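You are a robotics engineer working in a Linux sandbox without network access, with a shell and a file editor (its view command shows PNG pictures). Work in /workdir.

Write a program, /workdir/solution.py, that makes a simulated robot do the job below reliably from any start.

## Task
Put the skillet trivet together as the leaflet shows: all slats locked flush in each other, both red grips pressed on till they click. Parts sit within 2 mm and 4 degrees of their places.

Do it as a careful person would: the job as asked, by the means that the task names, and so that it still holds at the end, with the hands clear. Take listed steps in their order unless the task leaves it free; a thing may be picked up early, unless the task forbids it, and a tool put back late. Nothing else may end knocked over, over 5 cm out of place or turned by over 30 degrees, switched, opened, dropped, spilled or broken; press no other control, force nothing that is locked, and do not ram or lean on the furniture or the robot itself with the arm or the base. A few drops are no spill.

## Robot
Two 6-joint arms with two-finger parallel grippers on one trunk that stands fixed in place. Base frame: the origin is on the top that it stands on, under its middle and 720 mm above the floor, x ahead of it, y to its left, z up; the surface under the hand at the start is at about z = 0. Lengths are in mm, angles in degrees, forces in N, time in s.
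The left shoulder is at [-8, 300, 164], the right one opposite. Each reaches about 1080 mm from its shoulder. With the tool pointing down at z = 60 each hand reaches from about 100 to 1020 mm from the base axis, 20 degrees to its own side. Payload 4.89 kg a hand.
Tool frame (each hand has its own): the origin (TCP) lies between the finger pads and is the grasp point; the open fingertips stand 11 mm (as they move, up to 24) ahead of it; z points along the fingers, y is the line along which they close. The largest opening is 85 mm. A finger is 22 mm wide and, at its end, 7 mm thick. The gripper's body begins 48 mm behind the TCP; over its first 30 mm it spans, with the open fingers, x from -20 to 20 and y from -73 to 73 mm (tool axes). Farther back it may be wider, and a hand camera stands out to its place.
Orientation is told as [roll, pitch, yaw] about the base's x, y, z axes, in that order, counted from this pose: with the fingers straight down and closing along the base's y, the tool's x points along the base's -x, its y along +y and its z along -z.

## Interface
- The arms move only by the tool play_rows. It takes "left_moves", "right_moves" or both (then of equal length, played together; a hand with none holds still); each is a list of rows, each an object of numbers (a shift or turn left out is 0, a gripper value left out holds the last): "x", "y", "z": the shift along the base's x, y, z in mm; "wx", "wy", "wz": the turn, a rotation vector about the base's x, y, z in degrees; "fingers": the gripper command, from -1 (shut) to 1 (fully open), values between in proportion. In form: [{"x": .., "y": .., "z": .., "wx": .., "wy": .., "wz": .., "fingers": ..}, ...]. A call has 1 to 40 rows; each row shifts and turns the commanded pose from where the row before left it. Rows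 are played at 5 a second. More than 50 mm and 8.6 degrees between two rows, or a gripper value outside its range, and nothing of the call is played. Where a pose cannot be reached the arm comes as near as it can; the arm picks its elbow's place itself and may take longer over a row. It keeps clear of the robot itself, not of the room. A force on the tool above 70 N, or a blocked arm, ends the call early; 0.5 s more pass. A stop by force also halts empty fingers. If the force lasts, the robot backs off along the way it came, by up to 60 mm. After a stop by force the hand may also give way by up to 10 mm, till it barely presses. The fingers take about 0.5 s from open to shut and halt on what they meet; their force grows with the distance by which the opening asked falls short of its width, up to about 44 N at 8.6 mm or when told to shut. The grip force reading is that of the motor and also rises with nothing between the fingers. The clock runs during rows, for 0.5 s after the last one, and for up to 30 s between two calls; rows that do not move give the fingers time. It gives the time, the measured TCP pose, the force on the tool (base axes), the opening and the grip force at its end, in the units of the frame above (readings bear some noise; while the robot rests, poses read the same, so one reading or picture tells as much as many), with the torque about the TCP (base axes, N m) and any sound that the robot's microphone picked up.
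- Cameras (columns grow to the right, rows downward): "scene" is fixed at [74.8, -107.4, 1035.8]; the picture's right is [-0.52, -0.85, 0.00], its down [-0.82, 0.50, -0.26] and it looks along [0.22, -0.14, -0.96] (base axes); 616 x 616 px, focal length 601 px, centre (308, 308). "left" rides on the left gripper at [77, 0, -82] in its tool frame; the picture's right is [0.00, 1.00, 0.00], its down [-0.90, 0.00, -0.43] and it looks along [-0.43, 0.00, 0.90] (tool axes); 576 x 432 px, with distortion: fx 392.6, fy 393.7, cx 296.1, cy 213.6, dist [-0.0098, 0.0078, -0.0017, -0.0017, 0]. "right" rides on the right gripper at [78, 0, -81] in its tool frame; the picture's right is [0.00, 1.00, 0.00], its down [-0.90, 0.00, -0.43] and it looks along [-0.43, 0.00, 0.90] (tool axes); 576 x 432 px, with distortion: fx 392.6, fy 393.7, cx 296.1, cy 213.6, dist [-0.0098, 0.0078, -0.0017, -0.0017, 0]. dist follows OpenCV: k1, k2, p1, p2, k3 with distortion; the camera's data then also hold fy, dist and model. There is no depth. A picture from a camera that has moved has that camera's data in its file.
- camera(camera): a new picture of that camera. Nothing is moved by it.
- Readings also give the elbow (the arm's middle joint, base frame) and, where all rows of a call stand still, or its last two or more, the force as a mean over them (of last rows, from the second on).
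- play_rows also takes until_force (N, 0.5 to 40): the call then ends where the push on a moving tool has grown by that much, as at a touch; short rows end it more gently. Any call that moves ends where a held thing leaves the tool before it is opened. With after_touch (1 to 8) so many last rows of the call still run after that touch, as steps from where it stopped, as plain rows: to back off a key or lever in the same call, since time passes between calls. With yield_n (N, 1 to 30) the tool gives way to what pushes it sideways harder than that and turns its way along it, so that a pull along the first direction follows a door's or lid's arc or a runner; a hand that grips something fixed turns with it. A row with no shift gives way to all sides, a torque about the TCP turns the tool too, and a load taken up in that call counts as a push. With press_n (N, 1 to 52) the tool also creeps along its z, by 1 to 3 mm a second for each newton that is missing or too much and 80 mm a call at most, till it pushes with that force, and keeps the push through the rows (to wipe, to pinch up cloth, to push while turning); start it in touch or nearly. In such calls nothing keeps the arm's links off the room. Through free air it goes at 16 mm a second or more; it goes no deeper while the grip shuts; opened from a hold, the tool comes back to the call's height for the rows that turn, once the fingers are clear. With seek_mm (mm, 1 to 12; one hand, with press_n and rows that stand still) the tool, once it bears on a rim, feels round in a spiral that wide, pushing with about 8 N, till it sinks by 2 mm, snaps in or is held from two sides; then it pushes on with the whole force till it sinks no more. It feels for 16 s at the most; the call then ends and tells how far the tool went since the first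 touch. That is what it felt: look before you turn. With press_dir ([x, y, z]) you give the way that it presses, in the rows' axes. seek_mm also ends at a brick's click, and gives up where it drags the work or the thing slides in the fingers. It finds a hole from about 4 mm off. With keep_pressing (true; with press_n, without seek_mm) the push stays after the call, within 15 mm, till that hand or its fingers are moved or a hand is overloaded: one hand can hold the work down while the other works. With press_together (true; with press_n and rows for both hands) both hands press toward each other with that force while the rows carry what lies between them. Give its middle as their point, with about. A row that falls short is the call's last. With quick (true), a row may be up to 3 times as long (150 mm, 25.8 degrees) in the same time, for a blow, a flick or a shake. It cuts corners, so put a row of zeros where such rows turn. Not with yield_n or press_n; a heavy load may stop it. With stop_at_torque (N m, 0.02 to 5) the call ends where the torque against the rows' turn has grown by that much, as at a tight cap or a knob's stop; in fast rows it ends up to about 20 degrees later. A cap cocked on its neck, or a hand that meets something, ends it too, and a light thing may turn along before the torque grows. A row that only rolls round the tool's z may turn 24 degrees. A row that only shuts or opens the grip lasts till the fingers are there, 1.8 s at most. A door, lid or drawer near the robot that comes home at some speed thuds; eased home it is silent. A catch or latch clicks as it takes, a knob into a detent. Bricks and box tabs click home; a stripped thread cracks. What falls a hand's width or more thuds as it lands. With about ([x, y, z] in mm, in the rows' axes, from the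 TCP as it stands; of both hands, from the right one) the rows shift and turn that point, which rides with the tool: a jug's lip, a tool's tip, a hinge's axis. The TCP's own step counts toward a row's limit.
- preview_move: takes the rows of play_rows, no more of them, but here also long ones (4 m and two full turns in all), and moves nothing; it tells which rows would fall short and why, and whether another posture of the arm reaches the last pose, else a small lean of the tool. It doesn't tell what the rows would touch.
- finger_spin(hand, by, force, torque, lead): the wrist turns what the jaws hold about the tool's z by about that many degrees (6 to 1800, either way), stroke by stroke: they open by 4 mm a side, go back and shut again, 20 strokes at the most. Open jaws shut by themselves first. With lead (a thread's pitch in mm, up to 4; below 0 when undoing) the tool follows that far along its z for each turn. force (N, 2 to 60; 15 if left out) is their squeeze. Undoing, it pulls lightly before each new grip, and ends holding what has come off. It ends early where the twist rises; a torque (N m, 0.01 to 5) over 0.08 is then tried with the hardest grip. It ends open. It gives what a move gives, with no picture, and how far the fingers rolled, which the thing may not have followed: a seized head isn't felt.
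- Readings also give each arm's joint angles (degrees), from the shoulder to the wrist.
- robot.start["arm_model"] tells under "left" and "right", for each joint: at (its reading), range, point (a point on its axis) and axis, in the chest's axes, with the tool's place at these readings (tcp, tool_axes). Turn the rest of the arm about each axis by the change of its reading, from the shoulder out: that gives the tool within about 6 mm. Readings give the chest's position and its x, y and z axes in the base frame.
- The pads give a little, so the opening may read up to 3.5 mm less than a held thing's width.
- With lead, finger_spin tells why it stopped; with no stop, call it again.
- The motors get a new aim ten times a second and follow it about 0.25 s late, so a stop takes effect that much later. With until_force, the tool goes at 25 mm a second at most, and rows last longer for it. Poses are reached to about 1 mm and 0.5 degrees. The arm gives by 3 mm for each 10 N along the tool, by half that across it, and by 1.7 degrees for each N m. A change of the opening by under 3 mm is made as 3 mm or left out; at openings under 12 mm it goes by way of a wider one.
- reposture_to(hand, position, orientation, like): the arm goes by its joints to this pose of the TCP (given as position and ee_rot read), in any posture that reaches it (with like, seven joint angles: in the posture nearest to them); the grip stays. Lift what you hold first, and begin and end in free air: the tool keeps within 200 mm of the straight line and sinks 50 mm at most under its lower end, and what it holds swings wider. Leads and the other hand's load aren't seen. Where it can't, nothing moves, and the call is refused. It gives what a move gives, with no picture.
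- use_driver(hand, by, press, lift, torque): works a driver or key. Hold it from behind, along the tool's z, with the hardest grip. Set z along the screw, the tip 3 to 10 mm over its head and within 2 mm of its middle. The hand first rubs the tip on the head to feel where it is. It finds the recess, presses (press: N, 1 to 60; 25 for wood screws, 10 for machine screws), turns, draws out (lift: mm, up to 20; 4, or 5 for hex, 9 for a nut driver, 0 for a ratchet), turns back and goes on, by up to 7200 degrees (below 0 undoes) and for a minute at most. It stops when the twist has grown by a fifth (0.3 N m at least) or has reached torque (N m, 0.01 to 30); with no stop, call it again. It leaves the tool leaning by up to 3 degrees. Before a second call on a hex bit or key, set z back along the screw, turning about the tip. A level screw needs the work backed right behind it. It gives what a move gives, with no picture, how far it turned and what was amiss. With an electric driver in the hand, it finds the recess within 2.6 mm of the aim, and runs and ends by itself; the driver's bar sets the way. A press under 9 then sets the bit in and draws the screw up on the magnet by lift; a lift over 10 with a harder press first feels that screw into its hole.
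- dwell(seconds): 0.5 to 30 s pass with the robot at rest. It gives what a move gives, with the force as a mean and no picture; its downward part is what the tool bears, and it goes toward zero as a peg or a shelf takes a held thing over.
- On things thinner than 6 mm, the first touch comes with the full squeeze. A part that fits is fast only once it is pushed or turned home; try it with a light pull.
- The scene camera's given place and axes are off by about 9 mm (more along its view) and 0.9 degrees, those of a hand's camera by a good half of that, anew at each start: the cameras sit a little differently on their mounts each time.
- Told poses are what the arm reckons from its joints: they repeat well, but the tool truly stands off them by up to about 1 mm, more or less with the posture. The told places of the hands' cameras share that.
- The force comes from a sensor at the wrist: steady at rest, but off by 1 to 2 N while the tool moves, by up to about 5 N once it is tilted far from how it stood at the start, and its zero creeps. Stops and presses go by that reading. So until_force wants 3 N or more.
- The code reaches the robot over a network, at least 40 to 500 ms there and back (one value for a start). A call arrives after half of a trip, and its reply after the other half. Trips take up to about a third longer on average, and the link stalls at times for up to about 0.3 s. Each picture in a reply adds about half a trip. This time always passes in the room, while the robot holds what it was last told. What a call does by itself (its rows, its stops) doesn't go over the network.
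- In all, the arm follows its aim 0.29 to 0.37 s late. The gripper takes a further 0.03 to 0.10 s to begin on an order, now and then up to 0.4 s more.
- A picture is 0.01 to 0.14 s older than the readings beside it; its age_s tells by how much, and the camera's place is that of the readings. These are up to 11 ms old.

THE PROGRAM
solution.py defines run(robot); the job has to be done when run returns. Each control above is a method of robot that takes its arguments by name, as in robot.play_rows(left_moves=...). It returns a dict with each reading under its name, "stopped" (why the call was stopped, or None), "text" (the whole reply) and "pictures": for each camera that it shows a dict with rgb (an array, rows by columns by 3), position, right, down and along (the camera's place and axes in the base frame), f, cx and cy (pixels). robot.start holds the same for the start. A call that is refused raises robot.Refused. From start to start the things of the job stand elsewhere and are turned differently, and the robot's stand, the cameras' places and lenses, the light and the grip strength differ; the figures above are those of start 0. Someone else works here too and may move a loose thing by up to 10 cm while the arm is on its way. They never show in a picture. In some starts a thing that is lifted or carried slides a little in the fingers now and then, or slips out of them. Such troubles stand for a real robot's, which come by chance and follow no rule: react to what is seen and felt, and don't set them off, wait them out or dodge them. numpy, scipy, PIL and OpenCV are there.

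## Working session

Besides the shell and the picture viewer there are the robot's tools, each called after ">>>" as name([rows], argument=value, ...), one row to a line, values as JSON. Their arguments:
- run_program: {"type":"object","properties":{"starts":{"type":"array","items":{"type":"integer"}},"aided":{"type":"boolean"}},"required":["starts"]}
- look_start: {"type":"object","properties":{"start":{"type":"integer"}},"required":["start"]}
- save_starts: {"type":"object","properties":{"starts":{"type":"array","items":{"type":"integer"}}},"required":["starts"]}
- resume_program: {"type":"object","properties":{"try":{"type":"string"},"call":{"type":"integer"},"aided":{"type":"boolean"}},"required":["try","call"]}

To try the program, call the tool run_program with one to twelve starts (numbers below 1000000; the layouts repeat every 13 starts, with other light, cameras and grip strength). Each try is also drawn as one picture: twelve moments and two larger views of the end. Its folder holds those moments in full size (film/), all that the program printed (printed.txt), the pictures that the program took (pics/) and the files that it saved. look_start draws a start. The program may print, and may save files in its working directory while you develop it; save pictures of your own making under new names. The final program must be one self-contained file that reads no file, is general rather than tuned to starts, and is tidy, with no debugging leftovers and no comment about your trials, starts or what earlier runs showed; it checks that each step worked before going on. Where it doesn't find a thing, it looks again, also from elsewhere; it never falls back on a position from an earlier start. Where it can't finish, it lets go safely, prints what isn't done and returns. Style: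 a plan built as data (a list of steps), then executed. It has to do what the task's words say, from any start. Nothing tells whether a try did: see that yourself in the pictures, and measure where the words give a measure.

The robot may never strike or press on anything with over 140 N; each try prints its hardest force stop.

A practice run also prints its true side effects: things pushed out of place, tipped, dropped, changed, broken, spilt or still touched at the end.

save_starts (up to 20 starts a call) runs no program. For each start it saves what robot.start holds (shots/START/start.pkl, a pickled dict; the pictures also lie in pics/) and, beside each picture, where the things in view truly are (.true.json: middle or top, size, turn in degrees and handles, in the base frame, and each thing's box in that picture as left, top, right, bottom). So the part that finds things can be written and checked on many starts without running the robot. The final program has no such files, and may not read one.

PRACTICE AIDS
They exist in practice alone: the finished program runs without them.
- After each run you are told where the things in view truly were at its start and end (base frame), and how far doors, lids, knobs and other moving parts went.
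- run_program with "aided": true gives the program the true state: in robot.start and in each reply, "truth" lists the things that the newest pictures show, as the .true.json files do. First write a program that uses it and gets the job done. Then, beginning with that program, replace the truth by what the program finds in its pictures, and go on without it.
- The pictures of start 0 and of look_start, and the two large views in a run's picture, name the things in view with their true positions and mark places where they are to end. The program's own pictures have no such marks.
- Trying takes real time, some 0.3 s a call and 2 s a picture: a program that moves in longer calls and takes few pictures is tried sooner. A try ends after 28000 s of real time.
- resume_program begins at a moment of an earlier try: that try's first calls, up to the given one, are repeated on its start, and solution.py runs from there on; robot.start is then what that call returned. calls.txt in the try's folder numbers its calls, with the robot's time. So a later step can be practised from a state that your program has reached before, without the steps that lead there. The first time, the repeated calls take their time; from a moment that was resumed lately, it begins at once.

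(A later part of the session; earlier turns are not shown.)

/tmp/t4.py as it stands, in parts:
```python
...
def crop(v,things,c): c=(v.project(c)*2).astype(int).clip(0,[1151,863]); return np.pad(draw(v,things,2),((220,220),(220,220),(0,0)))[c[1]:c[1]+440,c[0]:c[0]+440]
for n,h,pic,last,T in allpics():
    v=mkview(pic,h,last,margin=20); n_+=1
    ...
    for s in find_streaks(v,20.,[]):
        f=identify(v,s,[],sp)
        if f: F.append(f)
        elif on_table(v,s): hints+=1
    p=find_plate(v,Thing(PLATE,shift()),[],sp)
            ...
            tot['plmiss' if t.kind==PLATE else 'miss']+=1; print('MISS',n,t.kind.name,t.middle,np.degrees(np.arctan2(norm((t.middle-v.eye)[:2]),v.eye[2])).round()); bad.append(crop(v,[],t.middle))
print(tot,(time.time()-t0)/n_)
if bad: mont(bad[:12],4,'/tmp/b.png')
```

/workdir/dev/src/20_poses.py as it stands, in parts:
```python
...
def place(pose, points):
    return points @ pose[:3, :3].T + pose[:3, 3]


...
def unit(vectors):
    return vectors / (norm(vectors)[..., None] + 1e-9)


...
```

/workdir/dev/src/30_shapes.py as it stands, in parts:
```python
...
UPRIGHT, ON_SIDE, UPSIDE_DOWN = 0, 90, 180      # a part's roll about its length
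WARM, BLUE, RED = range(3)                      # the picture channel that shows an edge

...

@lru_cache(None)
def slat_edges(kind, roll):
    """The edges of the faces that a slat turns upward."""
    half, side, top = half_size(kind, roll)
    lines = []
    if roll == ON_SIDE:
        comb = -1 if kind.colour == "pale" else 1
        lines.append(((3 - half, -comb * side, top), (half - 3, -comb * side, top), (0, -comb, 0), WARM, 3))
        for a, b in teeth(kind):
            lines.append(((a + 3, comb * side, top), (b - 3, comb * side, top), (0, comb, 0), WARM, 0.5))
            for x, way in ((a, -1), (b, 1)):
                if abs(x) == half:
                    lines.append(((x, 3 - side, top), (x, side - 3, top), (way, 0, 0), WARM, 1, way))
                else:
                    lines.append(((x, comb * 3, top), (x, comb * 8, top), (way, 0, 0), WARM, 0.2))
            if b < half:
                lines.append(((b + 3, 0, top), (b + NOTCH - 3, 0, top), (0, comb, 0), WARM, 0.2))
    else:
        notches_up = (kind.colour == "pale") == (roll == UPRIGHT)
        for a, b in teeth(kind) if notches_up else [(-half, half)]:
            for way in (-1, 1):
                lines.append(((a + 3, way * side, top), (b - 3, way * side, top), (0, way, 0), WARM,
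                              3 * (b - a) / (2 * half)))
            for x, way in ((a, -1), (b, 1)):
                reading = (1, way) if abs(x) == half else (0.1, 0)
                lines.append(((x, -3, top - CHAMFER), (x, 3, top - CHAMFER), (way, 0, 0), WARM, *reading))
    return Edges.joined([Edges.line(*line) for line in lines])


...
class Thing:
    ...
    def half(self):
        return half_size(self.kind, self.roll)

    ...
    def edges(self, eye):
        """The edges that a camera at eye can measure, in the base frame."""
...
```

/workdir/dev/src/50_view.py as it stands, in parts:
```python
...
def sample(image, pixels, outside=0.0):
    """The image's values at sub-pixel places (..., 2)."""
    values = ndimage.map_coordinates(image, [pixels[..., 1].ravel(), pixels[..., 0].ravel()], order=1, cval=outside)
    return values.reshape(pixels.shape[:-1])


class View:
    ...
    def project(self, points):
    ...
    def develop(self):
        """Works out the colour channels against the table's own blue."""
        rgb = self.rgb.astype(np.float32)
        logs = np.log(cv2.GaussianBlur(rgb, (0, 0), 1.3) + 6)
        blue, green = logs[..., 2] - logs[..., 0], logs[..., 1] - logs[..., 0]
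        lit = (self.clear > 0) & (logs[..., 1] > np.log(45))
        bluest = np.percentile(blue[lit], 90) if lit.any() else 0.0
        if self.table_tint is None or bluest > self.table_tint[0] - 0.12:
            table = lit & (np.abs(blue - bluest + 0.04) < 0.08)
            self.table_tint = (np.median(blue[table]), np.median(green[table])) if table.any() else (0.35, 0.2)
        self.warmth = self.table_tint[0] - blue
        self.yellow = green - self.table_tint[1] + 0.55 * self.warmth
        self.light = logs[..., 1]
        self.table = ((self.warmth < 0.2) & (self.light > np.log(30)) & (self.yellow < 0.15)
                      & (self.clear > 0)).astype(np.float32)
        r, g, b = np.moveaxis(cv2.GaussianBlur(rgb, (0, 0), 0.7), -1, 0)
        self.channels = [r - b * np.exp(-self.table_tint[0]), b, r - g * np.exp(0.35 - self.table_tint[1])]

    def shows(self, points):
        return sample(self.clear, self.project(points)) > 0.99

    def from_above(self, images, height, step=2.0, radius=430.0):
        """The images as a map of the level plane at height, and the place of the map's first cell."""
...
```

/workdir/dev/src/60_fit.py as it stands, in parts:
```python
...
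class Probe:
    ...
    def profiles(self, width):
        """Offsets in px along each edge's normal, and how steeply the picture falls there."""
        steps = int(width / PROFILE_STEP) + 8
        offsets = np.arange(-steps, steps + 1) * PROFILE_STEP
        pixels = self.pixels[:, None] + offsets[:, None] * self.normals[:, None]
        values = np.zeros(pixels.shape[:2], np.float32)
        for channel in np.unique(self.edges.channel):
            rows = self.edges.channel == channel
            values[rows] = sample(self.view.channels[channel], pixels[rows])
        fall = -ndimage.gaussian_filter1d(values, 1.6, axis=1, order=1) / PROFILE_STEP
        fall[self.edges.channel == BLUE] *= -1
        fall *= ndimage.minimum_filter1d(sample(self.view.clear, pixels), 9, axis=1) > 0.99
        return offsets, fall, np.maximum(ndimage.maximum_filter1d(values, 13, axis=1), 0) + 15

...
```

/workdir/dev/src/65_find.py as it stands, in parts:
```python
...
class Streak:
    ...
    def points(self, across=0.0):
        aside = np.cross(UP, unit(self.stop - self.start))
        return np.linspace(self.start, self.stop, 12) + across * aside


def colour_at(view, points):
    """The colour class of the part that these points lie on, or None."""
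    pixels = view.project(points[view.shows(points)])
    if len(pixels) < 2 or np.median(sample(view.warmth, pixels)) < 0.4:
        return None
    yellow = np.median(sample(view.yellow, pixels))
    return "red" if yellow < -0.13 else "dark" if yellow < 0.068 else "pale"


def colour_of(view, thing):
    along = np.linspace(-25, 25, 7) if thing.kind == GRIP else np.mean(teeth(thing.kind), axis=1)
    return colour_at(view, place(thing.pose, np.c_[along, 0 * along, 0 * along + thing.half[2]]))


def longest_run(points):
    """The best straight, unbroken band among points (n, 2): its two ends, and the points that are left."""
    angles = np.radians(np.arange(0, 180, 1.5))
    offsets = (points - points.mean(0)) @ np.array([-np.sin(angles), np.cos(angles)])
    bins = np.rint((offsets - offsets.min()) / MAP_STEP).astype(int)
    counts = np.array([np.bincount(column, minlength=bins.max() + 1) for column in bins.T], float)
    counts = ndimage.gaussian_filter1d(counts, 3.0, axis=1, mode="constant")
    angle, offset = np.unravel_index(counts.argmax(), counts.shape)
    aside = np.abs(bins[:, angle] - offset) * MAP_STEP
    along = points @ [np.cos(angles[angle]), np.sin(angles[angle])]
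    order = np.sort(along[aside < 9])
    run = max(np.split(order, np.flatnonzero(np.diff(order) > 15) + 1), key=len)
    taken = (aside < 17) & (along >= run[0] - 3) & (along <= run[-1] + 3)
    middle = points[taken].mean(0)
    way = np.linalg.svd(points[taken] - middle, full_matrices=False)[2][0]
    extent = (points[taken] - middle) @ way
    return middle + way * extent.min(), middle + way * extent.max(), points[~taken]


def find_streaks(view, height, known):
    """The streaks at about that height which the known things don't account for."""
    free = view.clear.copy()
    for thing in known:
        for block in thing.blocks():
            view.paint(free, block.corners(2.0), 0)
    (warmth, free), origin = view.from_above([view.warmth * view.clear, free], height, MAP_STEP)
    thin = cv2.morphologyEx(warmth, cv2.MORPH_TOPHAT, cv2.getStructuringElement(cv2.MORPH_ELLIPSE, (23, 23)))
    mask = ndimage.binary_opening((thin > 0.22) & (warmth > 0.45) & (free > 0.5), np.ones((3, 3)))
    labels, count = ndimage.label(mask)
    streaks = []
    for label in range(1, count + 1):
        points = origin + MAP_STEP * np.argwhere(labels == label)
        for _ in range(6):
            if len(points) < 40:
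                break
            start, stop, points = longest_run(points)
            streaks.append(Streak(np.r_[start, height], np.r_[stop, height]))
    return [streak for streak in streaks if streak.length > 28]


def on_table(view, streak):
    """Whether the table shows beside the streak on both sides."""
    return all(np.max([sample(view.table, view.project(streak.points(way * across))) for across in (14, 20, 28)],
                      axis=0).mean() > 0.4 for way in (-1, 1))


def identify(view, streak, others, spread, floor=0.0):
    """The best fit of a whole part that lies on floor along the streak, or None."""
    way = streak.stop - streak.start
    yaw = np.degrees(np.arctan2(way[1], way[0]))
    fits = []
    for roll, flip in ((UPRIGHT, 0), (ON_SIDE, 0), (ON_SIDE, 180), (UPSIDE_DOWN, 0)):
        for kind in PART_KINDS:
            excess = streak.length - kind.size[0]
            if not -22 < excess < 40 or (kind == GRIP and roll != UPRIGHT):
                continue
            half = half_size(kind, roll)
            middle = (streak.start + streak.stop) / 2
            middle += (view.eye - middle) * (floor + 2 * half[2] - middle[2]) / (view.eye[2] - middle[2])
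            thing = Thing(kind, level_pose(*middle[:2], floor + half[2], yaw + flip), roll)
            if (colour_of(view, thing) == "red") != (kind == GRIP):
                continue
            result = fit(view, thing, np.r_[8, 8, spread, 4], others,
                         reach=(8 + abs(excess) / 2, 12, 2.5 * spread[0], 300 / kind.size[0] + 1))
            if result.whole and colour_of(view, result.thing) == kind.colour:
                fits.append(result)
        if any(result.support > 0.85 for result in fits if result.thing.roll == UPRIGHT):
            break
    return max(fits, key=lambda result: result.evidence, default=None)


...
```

View /tmp/b.png

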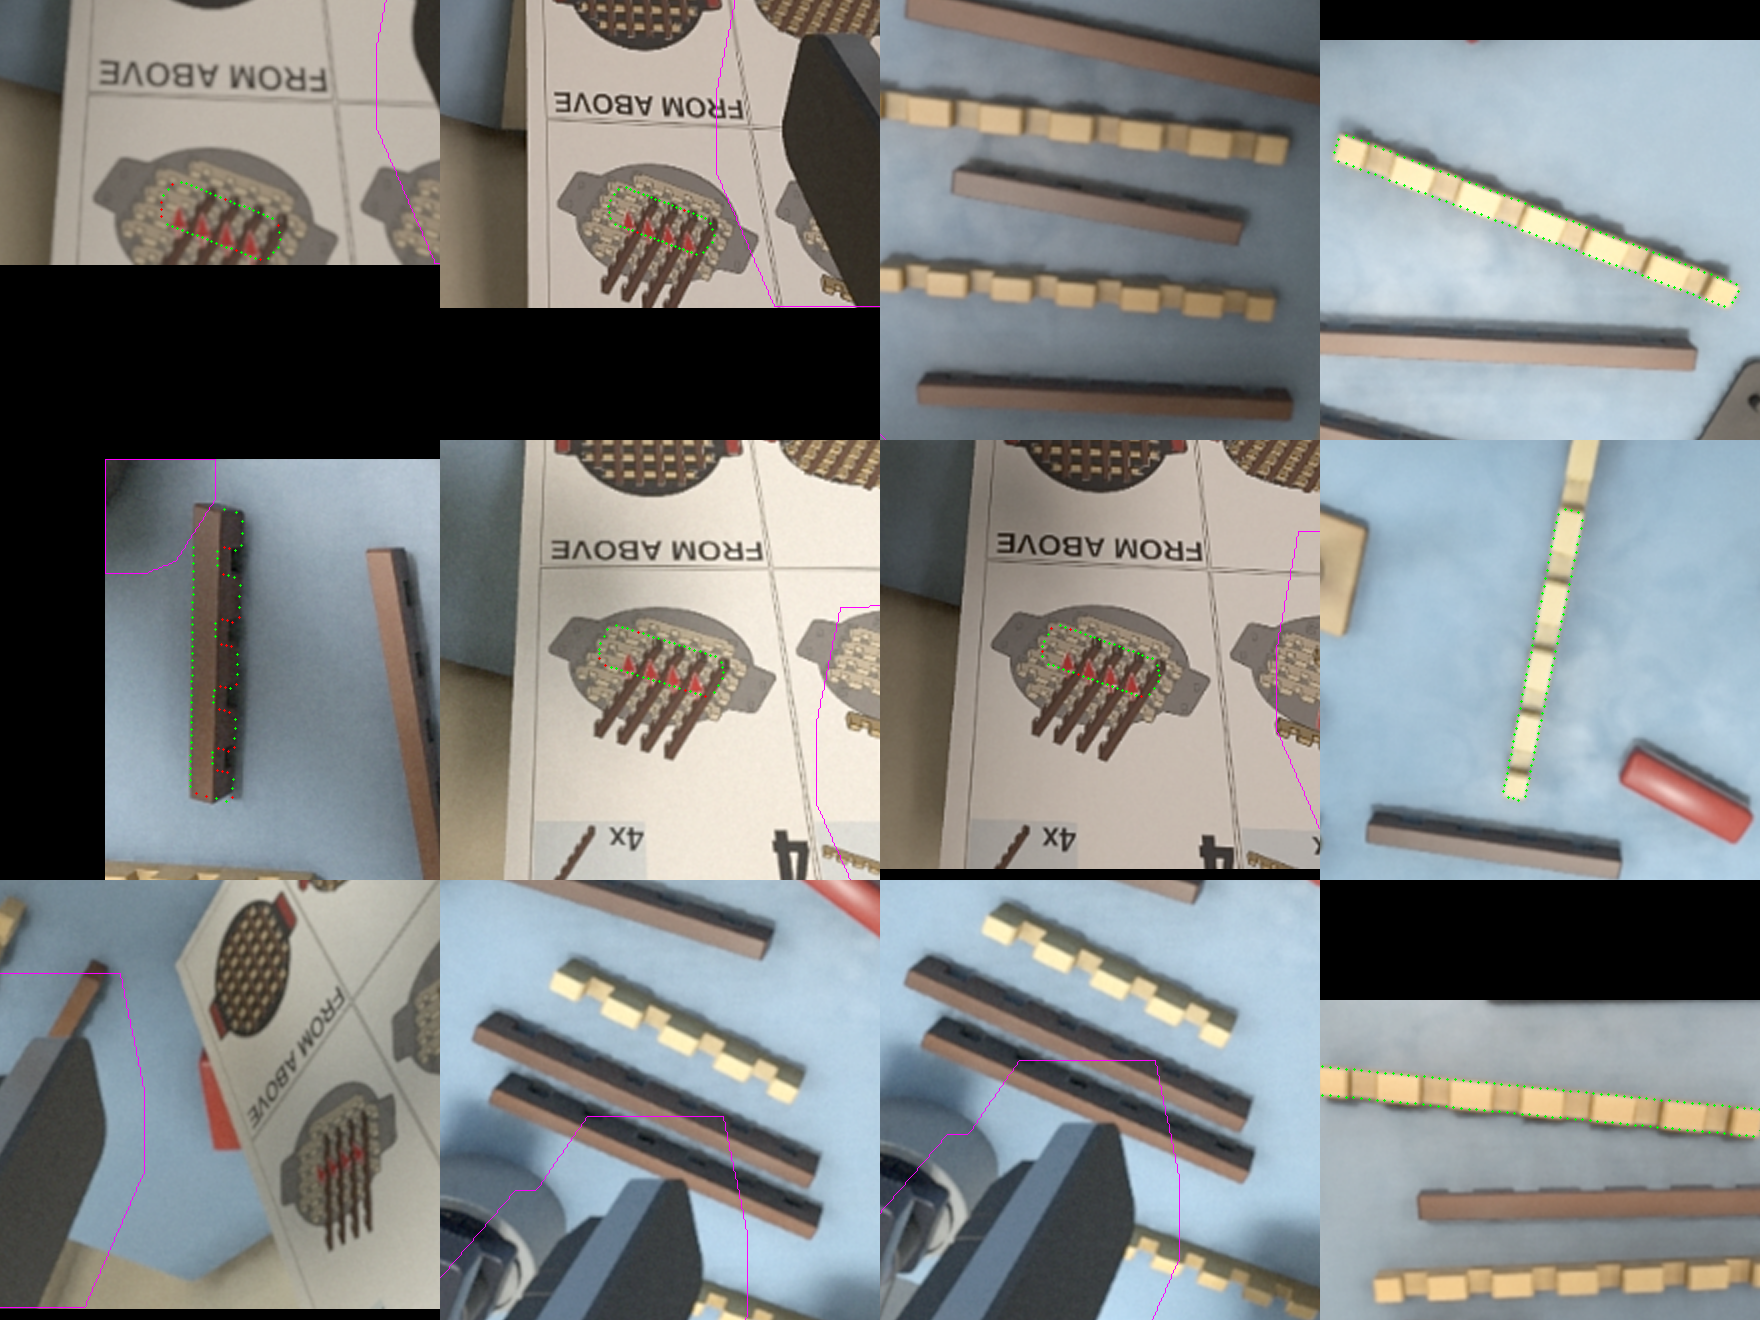

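```bash
cd /workdir; python3 - <<'E'
def sub(f,*pairs):
    s=open(f).read()
    for a,b in zip(pairs[::2],pairs[1::2]):
        assert a in s,(f,a)
        s=s.replace(a,b)
    open(f,'w').write(s)
import inspect
open('dev/ed.py','w').write('''def sub(f,*pairs):
    import glob
    f=glob.glob('/workdir/dev/src/'+f+'*')[0] if not f.endswith('.py') else f
    s=open(f).read()
    for a,b in zip(pairs[::2],pairs[1::2]):
        assert a in s,(f,a)
        s=s.replace(a,b)
    open(f,'w').write(s)
def between(f,a,b,new):
    import glob
    f=glob.glob('/workdir/dev/src/'+f+'*')[0] if not f.endswith('.py') else f
    s=open(f).read(); i=s.index(a); j=s.index(b,i) if b else len(s)
    open(f,'w').write(s[:i]+new+s[j:])
''')
exec(open('dev/ed.py').read())
sub('30',"WARM, BLUE, RED = range(3)                      # the picture channel that shows an edge","WARM, RIM, RED, TOOTH = range(4)                # the picture channel that falls at an edge",
 "BLUE,","RIM,",
 "reading = (1, way) if abs(x) == half else (0.1, 0)","reading = (WARM, 1, way) if abs(x) == half else (TOOTH, 0.1)","(way, 0, 0), WARM, *reading))","(way, 0, 0), *reading))",
 "        notches_up = (kind.colour == \"pale\") == (roll == UPRIGHT)\n","","if notches_up else","if notches_up(kind, roll) else",
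 "@lru_cache(None)\ndef slat_edges","def notches_up(kind, roll):\n    return (kind.colour, roll) in ((\"pale\", UPRIGHT), (\"dark\", UPSIDE_DOWN))\n\n\n@lru_cache(None)\ndef slat_edges")
sub('50',"self.channels = [r - b * np.exp(-self.table_tint[0]), b, r - g * np.exp(0.35 - self.table_tint[1])]",
 "self.channels = [r - b * np.exp(-self.table_tint[0]), -b, r - g * np.exp(0.35 - self.table_tint[1]), b]")
sub('60',"        fall[self.edges.channel == BLUE] *= -1\n","",
 "        return offsets, fall, np.maximum(ndimage.maximum_filter1d(values, 13, axis=1), 0) + 15",
 "        level = ndimage.maximum_filter1d(np.abs(values), 13, axis=1) + 15\n        return offsets, fall, level * np.where(self.edges.channel == TOOTH, 0.4, 1.0)[:, None]")
sub('65',"np.median(sample(view.warmth, pixels)) < 0.4","np.median(sample(view.warmth, pixels)) < 0.3",
 "    (warmth, free), origin = view.from_above([view.warmth * view.clear, free], height, MAP_STEP)",
 "    free *= view.channels[WARM] > 18\n    (warmth, free), origin = view.from_above([view.warmth * view.clear, free], height, MAP_STEP)",
 "(thin > 0.22) & (warmth > 0.45)","(thin > 0.2) & (warmth > 0.35)",
 "def longest_run(",'''def looks_right(view, thing):
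    """Whether the thing's top has its colour, and is toothed just where it should be."""
    if colour_of(view, thing) != thing.kind.colour:
        return False
    if thing.kind == GRIP or thing.roll == ON_SIDE:
        return True
    along = np.arange(6 - thing.half[0], thing.half[0] - 6)
    top = place(thing.pose, np.c_[along, 0 * along, 0 * along + thing.half[2]])
    shade = np.log(sample(view.channels[TOOTH], view.project(top)) + 6)
    ripple = (shade - ndimage.gaussian_filter1d(shade, 10, mode="nearest")) * np.exp(2j * np.pi * along / PITCH)
    ripple = abs(ripple[view.shows(top)].mean())
    return ripple > 0.012 if notches_up(thing.kind, thing.roll) else ripple < 0.025


def longest_run(''',
 "    way = streak.stop - streak.start\n    yaw","    way = unit(streak.stop - streak.start)\n    if not view.shows(np.array([streak.start - 7 * way, streak.stop + 7 * way])).all():\n        return None\n    yaw",
 "if result.whole and colour_of(view, result.thing) == kind.colour:","if result.whole and (roll == UPRIGHT or result.support > 0.8) and looks_right(view, result.thing):",
 "        if any(result.support > 0.85 for result in fits if result.thing.roll == UPRIGHT):","        if roll == UPRIGHT and any(result.support > 0.8 for result in fits):",
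 "    return all(np.max([sample(view.table, view.project(streak.points(way * across))) for across in (14, 20, 28)],\n                      axis=0).mean() > 0.4 for way in (-1, 1))",
 "    beside = [np.max([sample(view.table, view.project(streak.points(way * across))) for across in (12, 18, 24, 32)],\n                     axis=0).mean() for way in (-1, 1)]\n    return max(beside) > 0.5",
 "beside the streak on both sides","beside the streak")
sub('/tmp/t4.py',"        f=identify(v,s,[],sp)\n","        if not on_table(v,s): continue\n        f=identify(v,s,[],sp)\n","        if f: F.append(f)\n","        if f: F.append(f); rip(v,f.thing)\n",
"for n,h,pic","""RP={}
def rip(view,thing):
    along = np.arange(6 - thing.half[0], thing.half[0] - 6)
    top = place(thing.pose, np.c_[along, 0 * along, 0 * along + thing.half[2]])
    shade = np.log(sample(view.channels[TOOTH], view.project(top)) + 6)
    ripple = (shade - ndimage.gaussian_filter1d(shade, 10, mode="nearest")) * np.exp(2j * np.pi * along / PITCH)
    RP.setdefault(thing.kind.colour,[]).append(abs(ripple[view.shows(top)].mean()))
for n,h,pic""","print(tot,","print({k:np.percentile(v,[0,3,50,97,100])*100 for k,v in RP.items()}); print(tot,")
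E
export OMP_NUM_THREADS=1 OPENBLAS_NUM_THREADS=1; python3 /tmp/t4.py
```

```text
MISS s6r long dark slat [ 525. -589.   11.] 36.0
MISS r0.1l short pale slat [154.  16.  11.] 36.0
MISS r9.6r red grip [ 501. -607.   10.] 42.0
MISS r9.8r long dark slat [147. -69.  11.] 38.0
MISS r9.8r long dark slat [110. -88.  11.] 40.0
{'red': array([0.25, 0.27, 0.94, 2.67, 2.98]), 'dark': array([0.03, 0.06, 0.32, 0.89, 1.08]), 'pale': array([ 1.67,  3.43,  8.03, 17.16, 28.14])}
{'found': 220, 'miss': 5, 'false': 0, 'pl': 34, 'plmiss': 0} 0.2961081234184471
```

```bash
cd /workdir
grep -n "preview" -A3 dev/e3.py | head -20; grep -a -m3 -i "reach\|short" runs/005_start0/printed.txt runs/002_start1/printed.txt | cut -c1-330; sed -n 1,75p runs/006_start4/log.txt | cut -c1-190 | grep -v "^  pale" | head -60; grep -n "snap" runs/006_start4/log.txt | cut -c1-250
```

```text
21:        t=robot.preview_move(right_moves=rows)['text']
22-        m=re.search(r'\(row (\d+): (.*?); short by ([\d.]+) mm and ([\d.]+)',t)
23-        if not m or m[1]=='1': print('skip',t[:120]); continue
24-        p=p2+u*float(m[3]); q=ik(h,p,R)
4.3 right [ 420 -250  100] err [-0.5  0.5 -0.4 -0.1  0.   0. ] F [0.4, 1.2, 0.2] gap 85.0  []
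6.8 grip 0 0.0 27.5 [0.4, 1.1, 0.4] []
table touch [420.1, -249.6, 24.1] [0.6, -0.2, 0.6] stopped in row 11 (right hand): the force on the tool changed by as much as was asked; the commanded pose now lies on the row's line, as fa
    [420.0, -249.6, 24.1] [0.6, 0.2, 0.8]
17.0 right [267 -60  70] err [-0.5 -0.1  0.4 -0.2 -0.1 -0. ] F [0.6, -0.8, 0.0] gap 0.0  []
plate touch [267.3, -59.5, 32.1] [0.6, 0.7, 0.2] stopped in row 11 (right hand): the force on the tool changed by as much as was asked; the commanded pose now lies on the row's line, as far 
    [267.3, -59.5, 32.1] [0.8, 0.5, 0.2]
{'name': 'trivet plate', 'centre': [267.0, -60.0, 10.0], 'size': [316.0, 260.0, 19.0], 'yaw': -90.0, 'tilt': 0, 'foot_top_z': [0.0, 19.0]}
31.9 right [ 319. -358.   33.] err [-0.3   0.7   0.    0.09 -0.1   0.2 ] F [-0.3, 0.2, 0.1] gap 26.1  []
33.5 grip 0 12.1 37.6 [-0.6, 0.9, 1.8] []
fine [-0.3  -0.17 -0.9 ] [0.1, 0.0, -90.0]
   pale 13.0 [-0.4  -0.27 12.9 ] [1.4, -0.4, 0.2] [0.06, 0.2, 0.01] 
   pale 11.0 [-0.3  -0.27 11.  ] [1.2, 0.0, 0.6] [0.03, 0.16, 0.01] 
   pale 9.0 [-0.4  -0.27  8.9 ] [2.0, 0.1, 0.1] [-0.01, 0.3, 0.01] 
   pale 7.0 [-0.3  -0.27  6.7 ] [1.5, 0.3, 0.5] [-0.03, 0.23, 0.02] 
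   pale 5.0 [ 0.   -0.27  4.8 ] [2.2, 0.6, 1.5] [-0.07, 0.09, 0.01] 
   pale 3.0 [0.   0.03 3.6 ] [2.2, 2.4, 3.7] [-0.37, 0.25, 0.05] 
   pale 1.0 [ 0.1  -0.17  0.8 ] [1.3, 0.0, 1.2] [0.19, 0.14, 0.03] 
   pale -1.0 [0.2  0.03 0.4 ] [0.5, -0.3, 4.7] [0.09, 0.19, 0.04] 
   pale -3.0 [0.2  0.03 0.4 ] [-0.7, -1.9, 9.2] [0.15, 0.2, 0.04] 
   pale -5.0 [0.3  0.13 0.3 ] [-1.9, -2.7, 15.1] [0.07, 0.23, 0.02] 
63.1 grip 22 21.8 0.1 [0.1, 0.4, 0.7] []
[([284.0, -60.0, 19.0], -90.0, 0, [8.0, 30.0])]
67.6 grip 0 0.0 30.3 [0.8, 0.5, 0.9] []
   press 62.0 62.3 [0.2, 1.1, 0.2] 
   press 60.0 60.3 [0.1, 0.8, 0.0] 
   press 58.0 58.2 [1.0, 0.9, 0.0] 
   press 56.0 56.3 [0.6, -0.3, 0.0] 
   press 54.0 54.3 [1.2, 1.2, -0.7] 
   press 52.0 54.1 [-1.2, -0.3, 6.3] 
   press 50.0 54.1 [-2.6, -1.5, 12.0] 
   press 48.0 54.0 [-3.3, -2.4, 17.6] 
   press 46.0 54.0 [-4.6, -3.5, 23.2] 
89.9 right [ 224.21 -311.12   33.  ] err [ 27.09 112.82  50.7   -0.1    0.1    0.  ] F [0.7, 0.5, -0.2] gap 26.1 stopped in row 2 (right hand): the arm was blocked (forearm on something outs
91.6 grip 0 0.0 31.0 [0.8, 0.4, -0.1] ['hardest press of base, trunk or arm so far: 52 N', 'stops so far: 2']
fine [ 0.43 -0.73  0.2 ] [0.1, 0.1, -90.0]
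   pale2 13.0 [ 0.43 -0.73 12.9 ] [0.9, 1.2, 0.4] [-0.16, 0.14, 0.01] ['hardest press of base, trunk or arm so far: 81 N', 'stops so far: 3']
   pale2 11.0 [ 0.63 -0.73 10.8 ] [0.8, 0.4, 0.3] [-0.03, 0.12, 0.01] ['hardest press of base, trunk or arm so far: 81 N', 'stops so far: 3']
   pale2 9.0 [ 0.53 -0.63 10.  ] [0.7, 0.5, 0.3] [-0.05, 0.11, 0.0] ['hardest press of base, trunk or arm so far: 81 N', 'stops so far: 3']
   pale2 7.0 [ 0.73 -0.53  7.9 ] [0.7, 1.1, 0.2] [-0.15, 0.08, 0.01] ['hardest press of base, trunk or arm so far: 81 N', 'stops so far: 3']
   pale2 5.0 [ 0.53 -0.53  5.2 ] [0.8, 1.2, -0.1] [-0.15, 0.11, 0.03] ['hardest press of base, trunk or arm so far: 81 N', 'stops so far: 3']
   pale2 3.0 [ 0.73 -0.53  3.2 ] [0.5, 0.3, 0.1] [-0.01, 0.08, 0.01] ['hardest press of base, trunk or arm so far: 81 N', 'stops so far: 3']
   pale2 1.0 [ 0.63 -0.73  0.9 ] [0.0, 0.0, -0.1] [-0.01, 0.0, 0.02] ['hardest press of base, trunk or arm so far: 81 N', 'stops so far: 3']
   pale2 -1.0 [ 0.63 -0.43 -0.9 ] [-0.2, 1.0, 0.3] [-0.13, -0.02, 0.03] ['hardest press of base, trunk or arm so far: 81 N', 'stops so far: 3']
   pale2 -3.0 [ 0.63 -0.43 -3.3 ] [0.6, 0.3, 0.2] [-0.04, 0.11, 0.01] ['hardest press of base, trunk or arm so far: 81 N', 'stops so far: 3']
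   pale2 -5.0 [ 0.63 -0.63 -4.  ] [0.3, 0.8, -0.3] [-0.13, 0.05, 0.01] ['hardest press of base, trunk or arm so far: 81 N', 'stops so far: 3']
121.4 grip 22 21.8 0.0 [0.1, 0.4, -0.2] ['hardest press of base, trunk or arm so far: 81 N', 'stops so far: 3']
[]
125.9 grip 0 0.0 29.8 [1.1, 0.7, -0.5] ['hardest press of base, trunk or arm so far: 81 N', 'stops so far: 3']
   press 62.0 62.1 [0.7, 0.8, 0.6] ['hardest press of base, trunk or arm so far: 81 N', 'stops so far: 3']
   press 60.0 60.4 [0.6, 0.4, 1.3] ['hardest press of base, trunk or arm so far: 81 N', 'stops so far: 3']
   press 58.0 58.2 [0.1, 1.1, 0.8] ['hardest press of base, trunk or arm so far: 81 N', 'stops so far: 3']
   press 56.0 56.2 [0.2, 1.5, 1.2] ['hardest press of base, trunk or arm so far: 81 N', 'stops so far: 3']
   press 54.0 54.2 [0.6, 0.7, 0.2] ['hardest press of base, trunk or arm so far: 81 N', 'stops so far: 3']
   press 52.0 52.1 [0.3, 0.6, 0.7] ['hardest press of base, trunk or arm so far: 81 N', 'stops so far: 3']
   press 50.0 50.1 [1.5, 0.4, 0.4] ['hardest press of base, trunk or arm so far: 81 N', 'stops so far: 3']
   press 48.0 48.2 [0.5, 0.2, 0.4] ['hardest press of base, trunk or arm so far: 81 N', 'stops so far: 3']
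   press 46.0 46.0 [1.1, 0.3, 0.0] ['hardest press of base, trunk or arm so far: 81 N', 'stops so far: 3']
148.3 right [ 364.67 -340.04   40.  ] err [-0.27 -0.46  0.5   0.09 -0.11 -0.  ] F [0.4, 1.3, 1.1] gap 26.1  ['hardest press of base, trunk or arm so far: 81 N', 'stops so far: 3']
149.9 grip 0 12.1 38.0 [-0.5, 1.1, 0.1] ['hardest press of base, trunk or arm so far: 81 N', 'stops so far: 3']
106:   grip -5.0 [0.15 1.95 1.  ] [-7.9, 6.1, 18.5] [0.06, 0.17, 0.05] ['heard: snap', 'hardest press of base, trunk or arm so far: 81 N', 'stops so far: 4']grep: runs/002_start1/printed.txt: No such file or directory
```

```bash
cd /workdir && ls dev dev/src runs && wc -l dev/src/*
```

```text
dev:
base.py
build.py
crop.py
e1.py
e2.py
e3.py
e4.py
e5.py
ed.py
geo1.py
kin.py
layouts.py
mont.py
off.py
ortho_scene.py
reach.py
src
x.npy

dev/src:
10_head.py
20_poses.py
30_shapes.py
40_body.py
50_view.py
60_fit.py
65_find.py
70_track.py

runs:
002_start1
003_start4
004_start4
005_start0
006_start4
007_start0
007_start11
007_start2
007_start3
007_start5
007_start9
   56 dev/src/10_head.py
   68 dev/src/20_poses.py
  185 dev/src/30_shapes.py
   93 dev/src/40_body.py
   96 dev/src/50_view.py
  135 dev/src/60_fit.py
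  146 dev/src/65_find.py
  100 dev/src/70_track.py
  879 total
```

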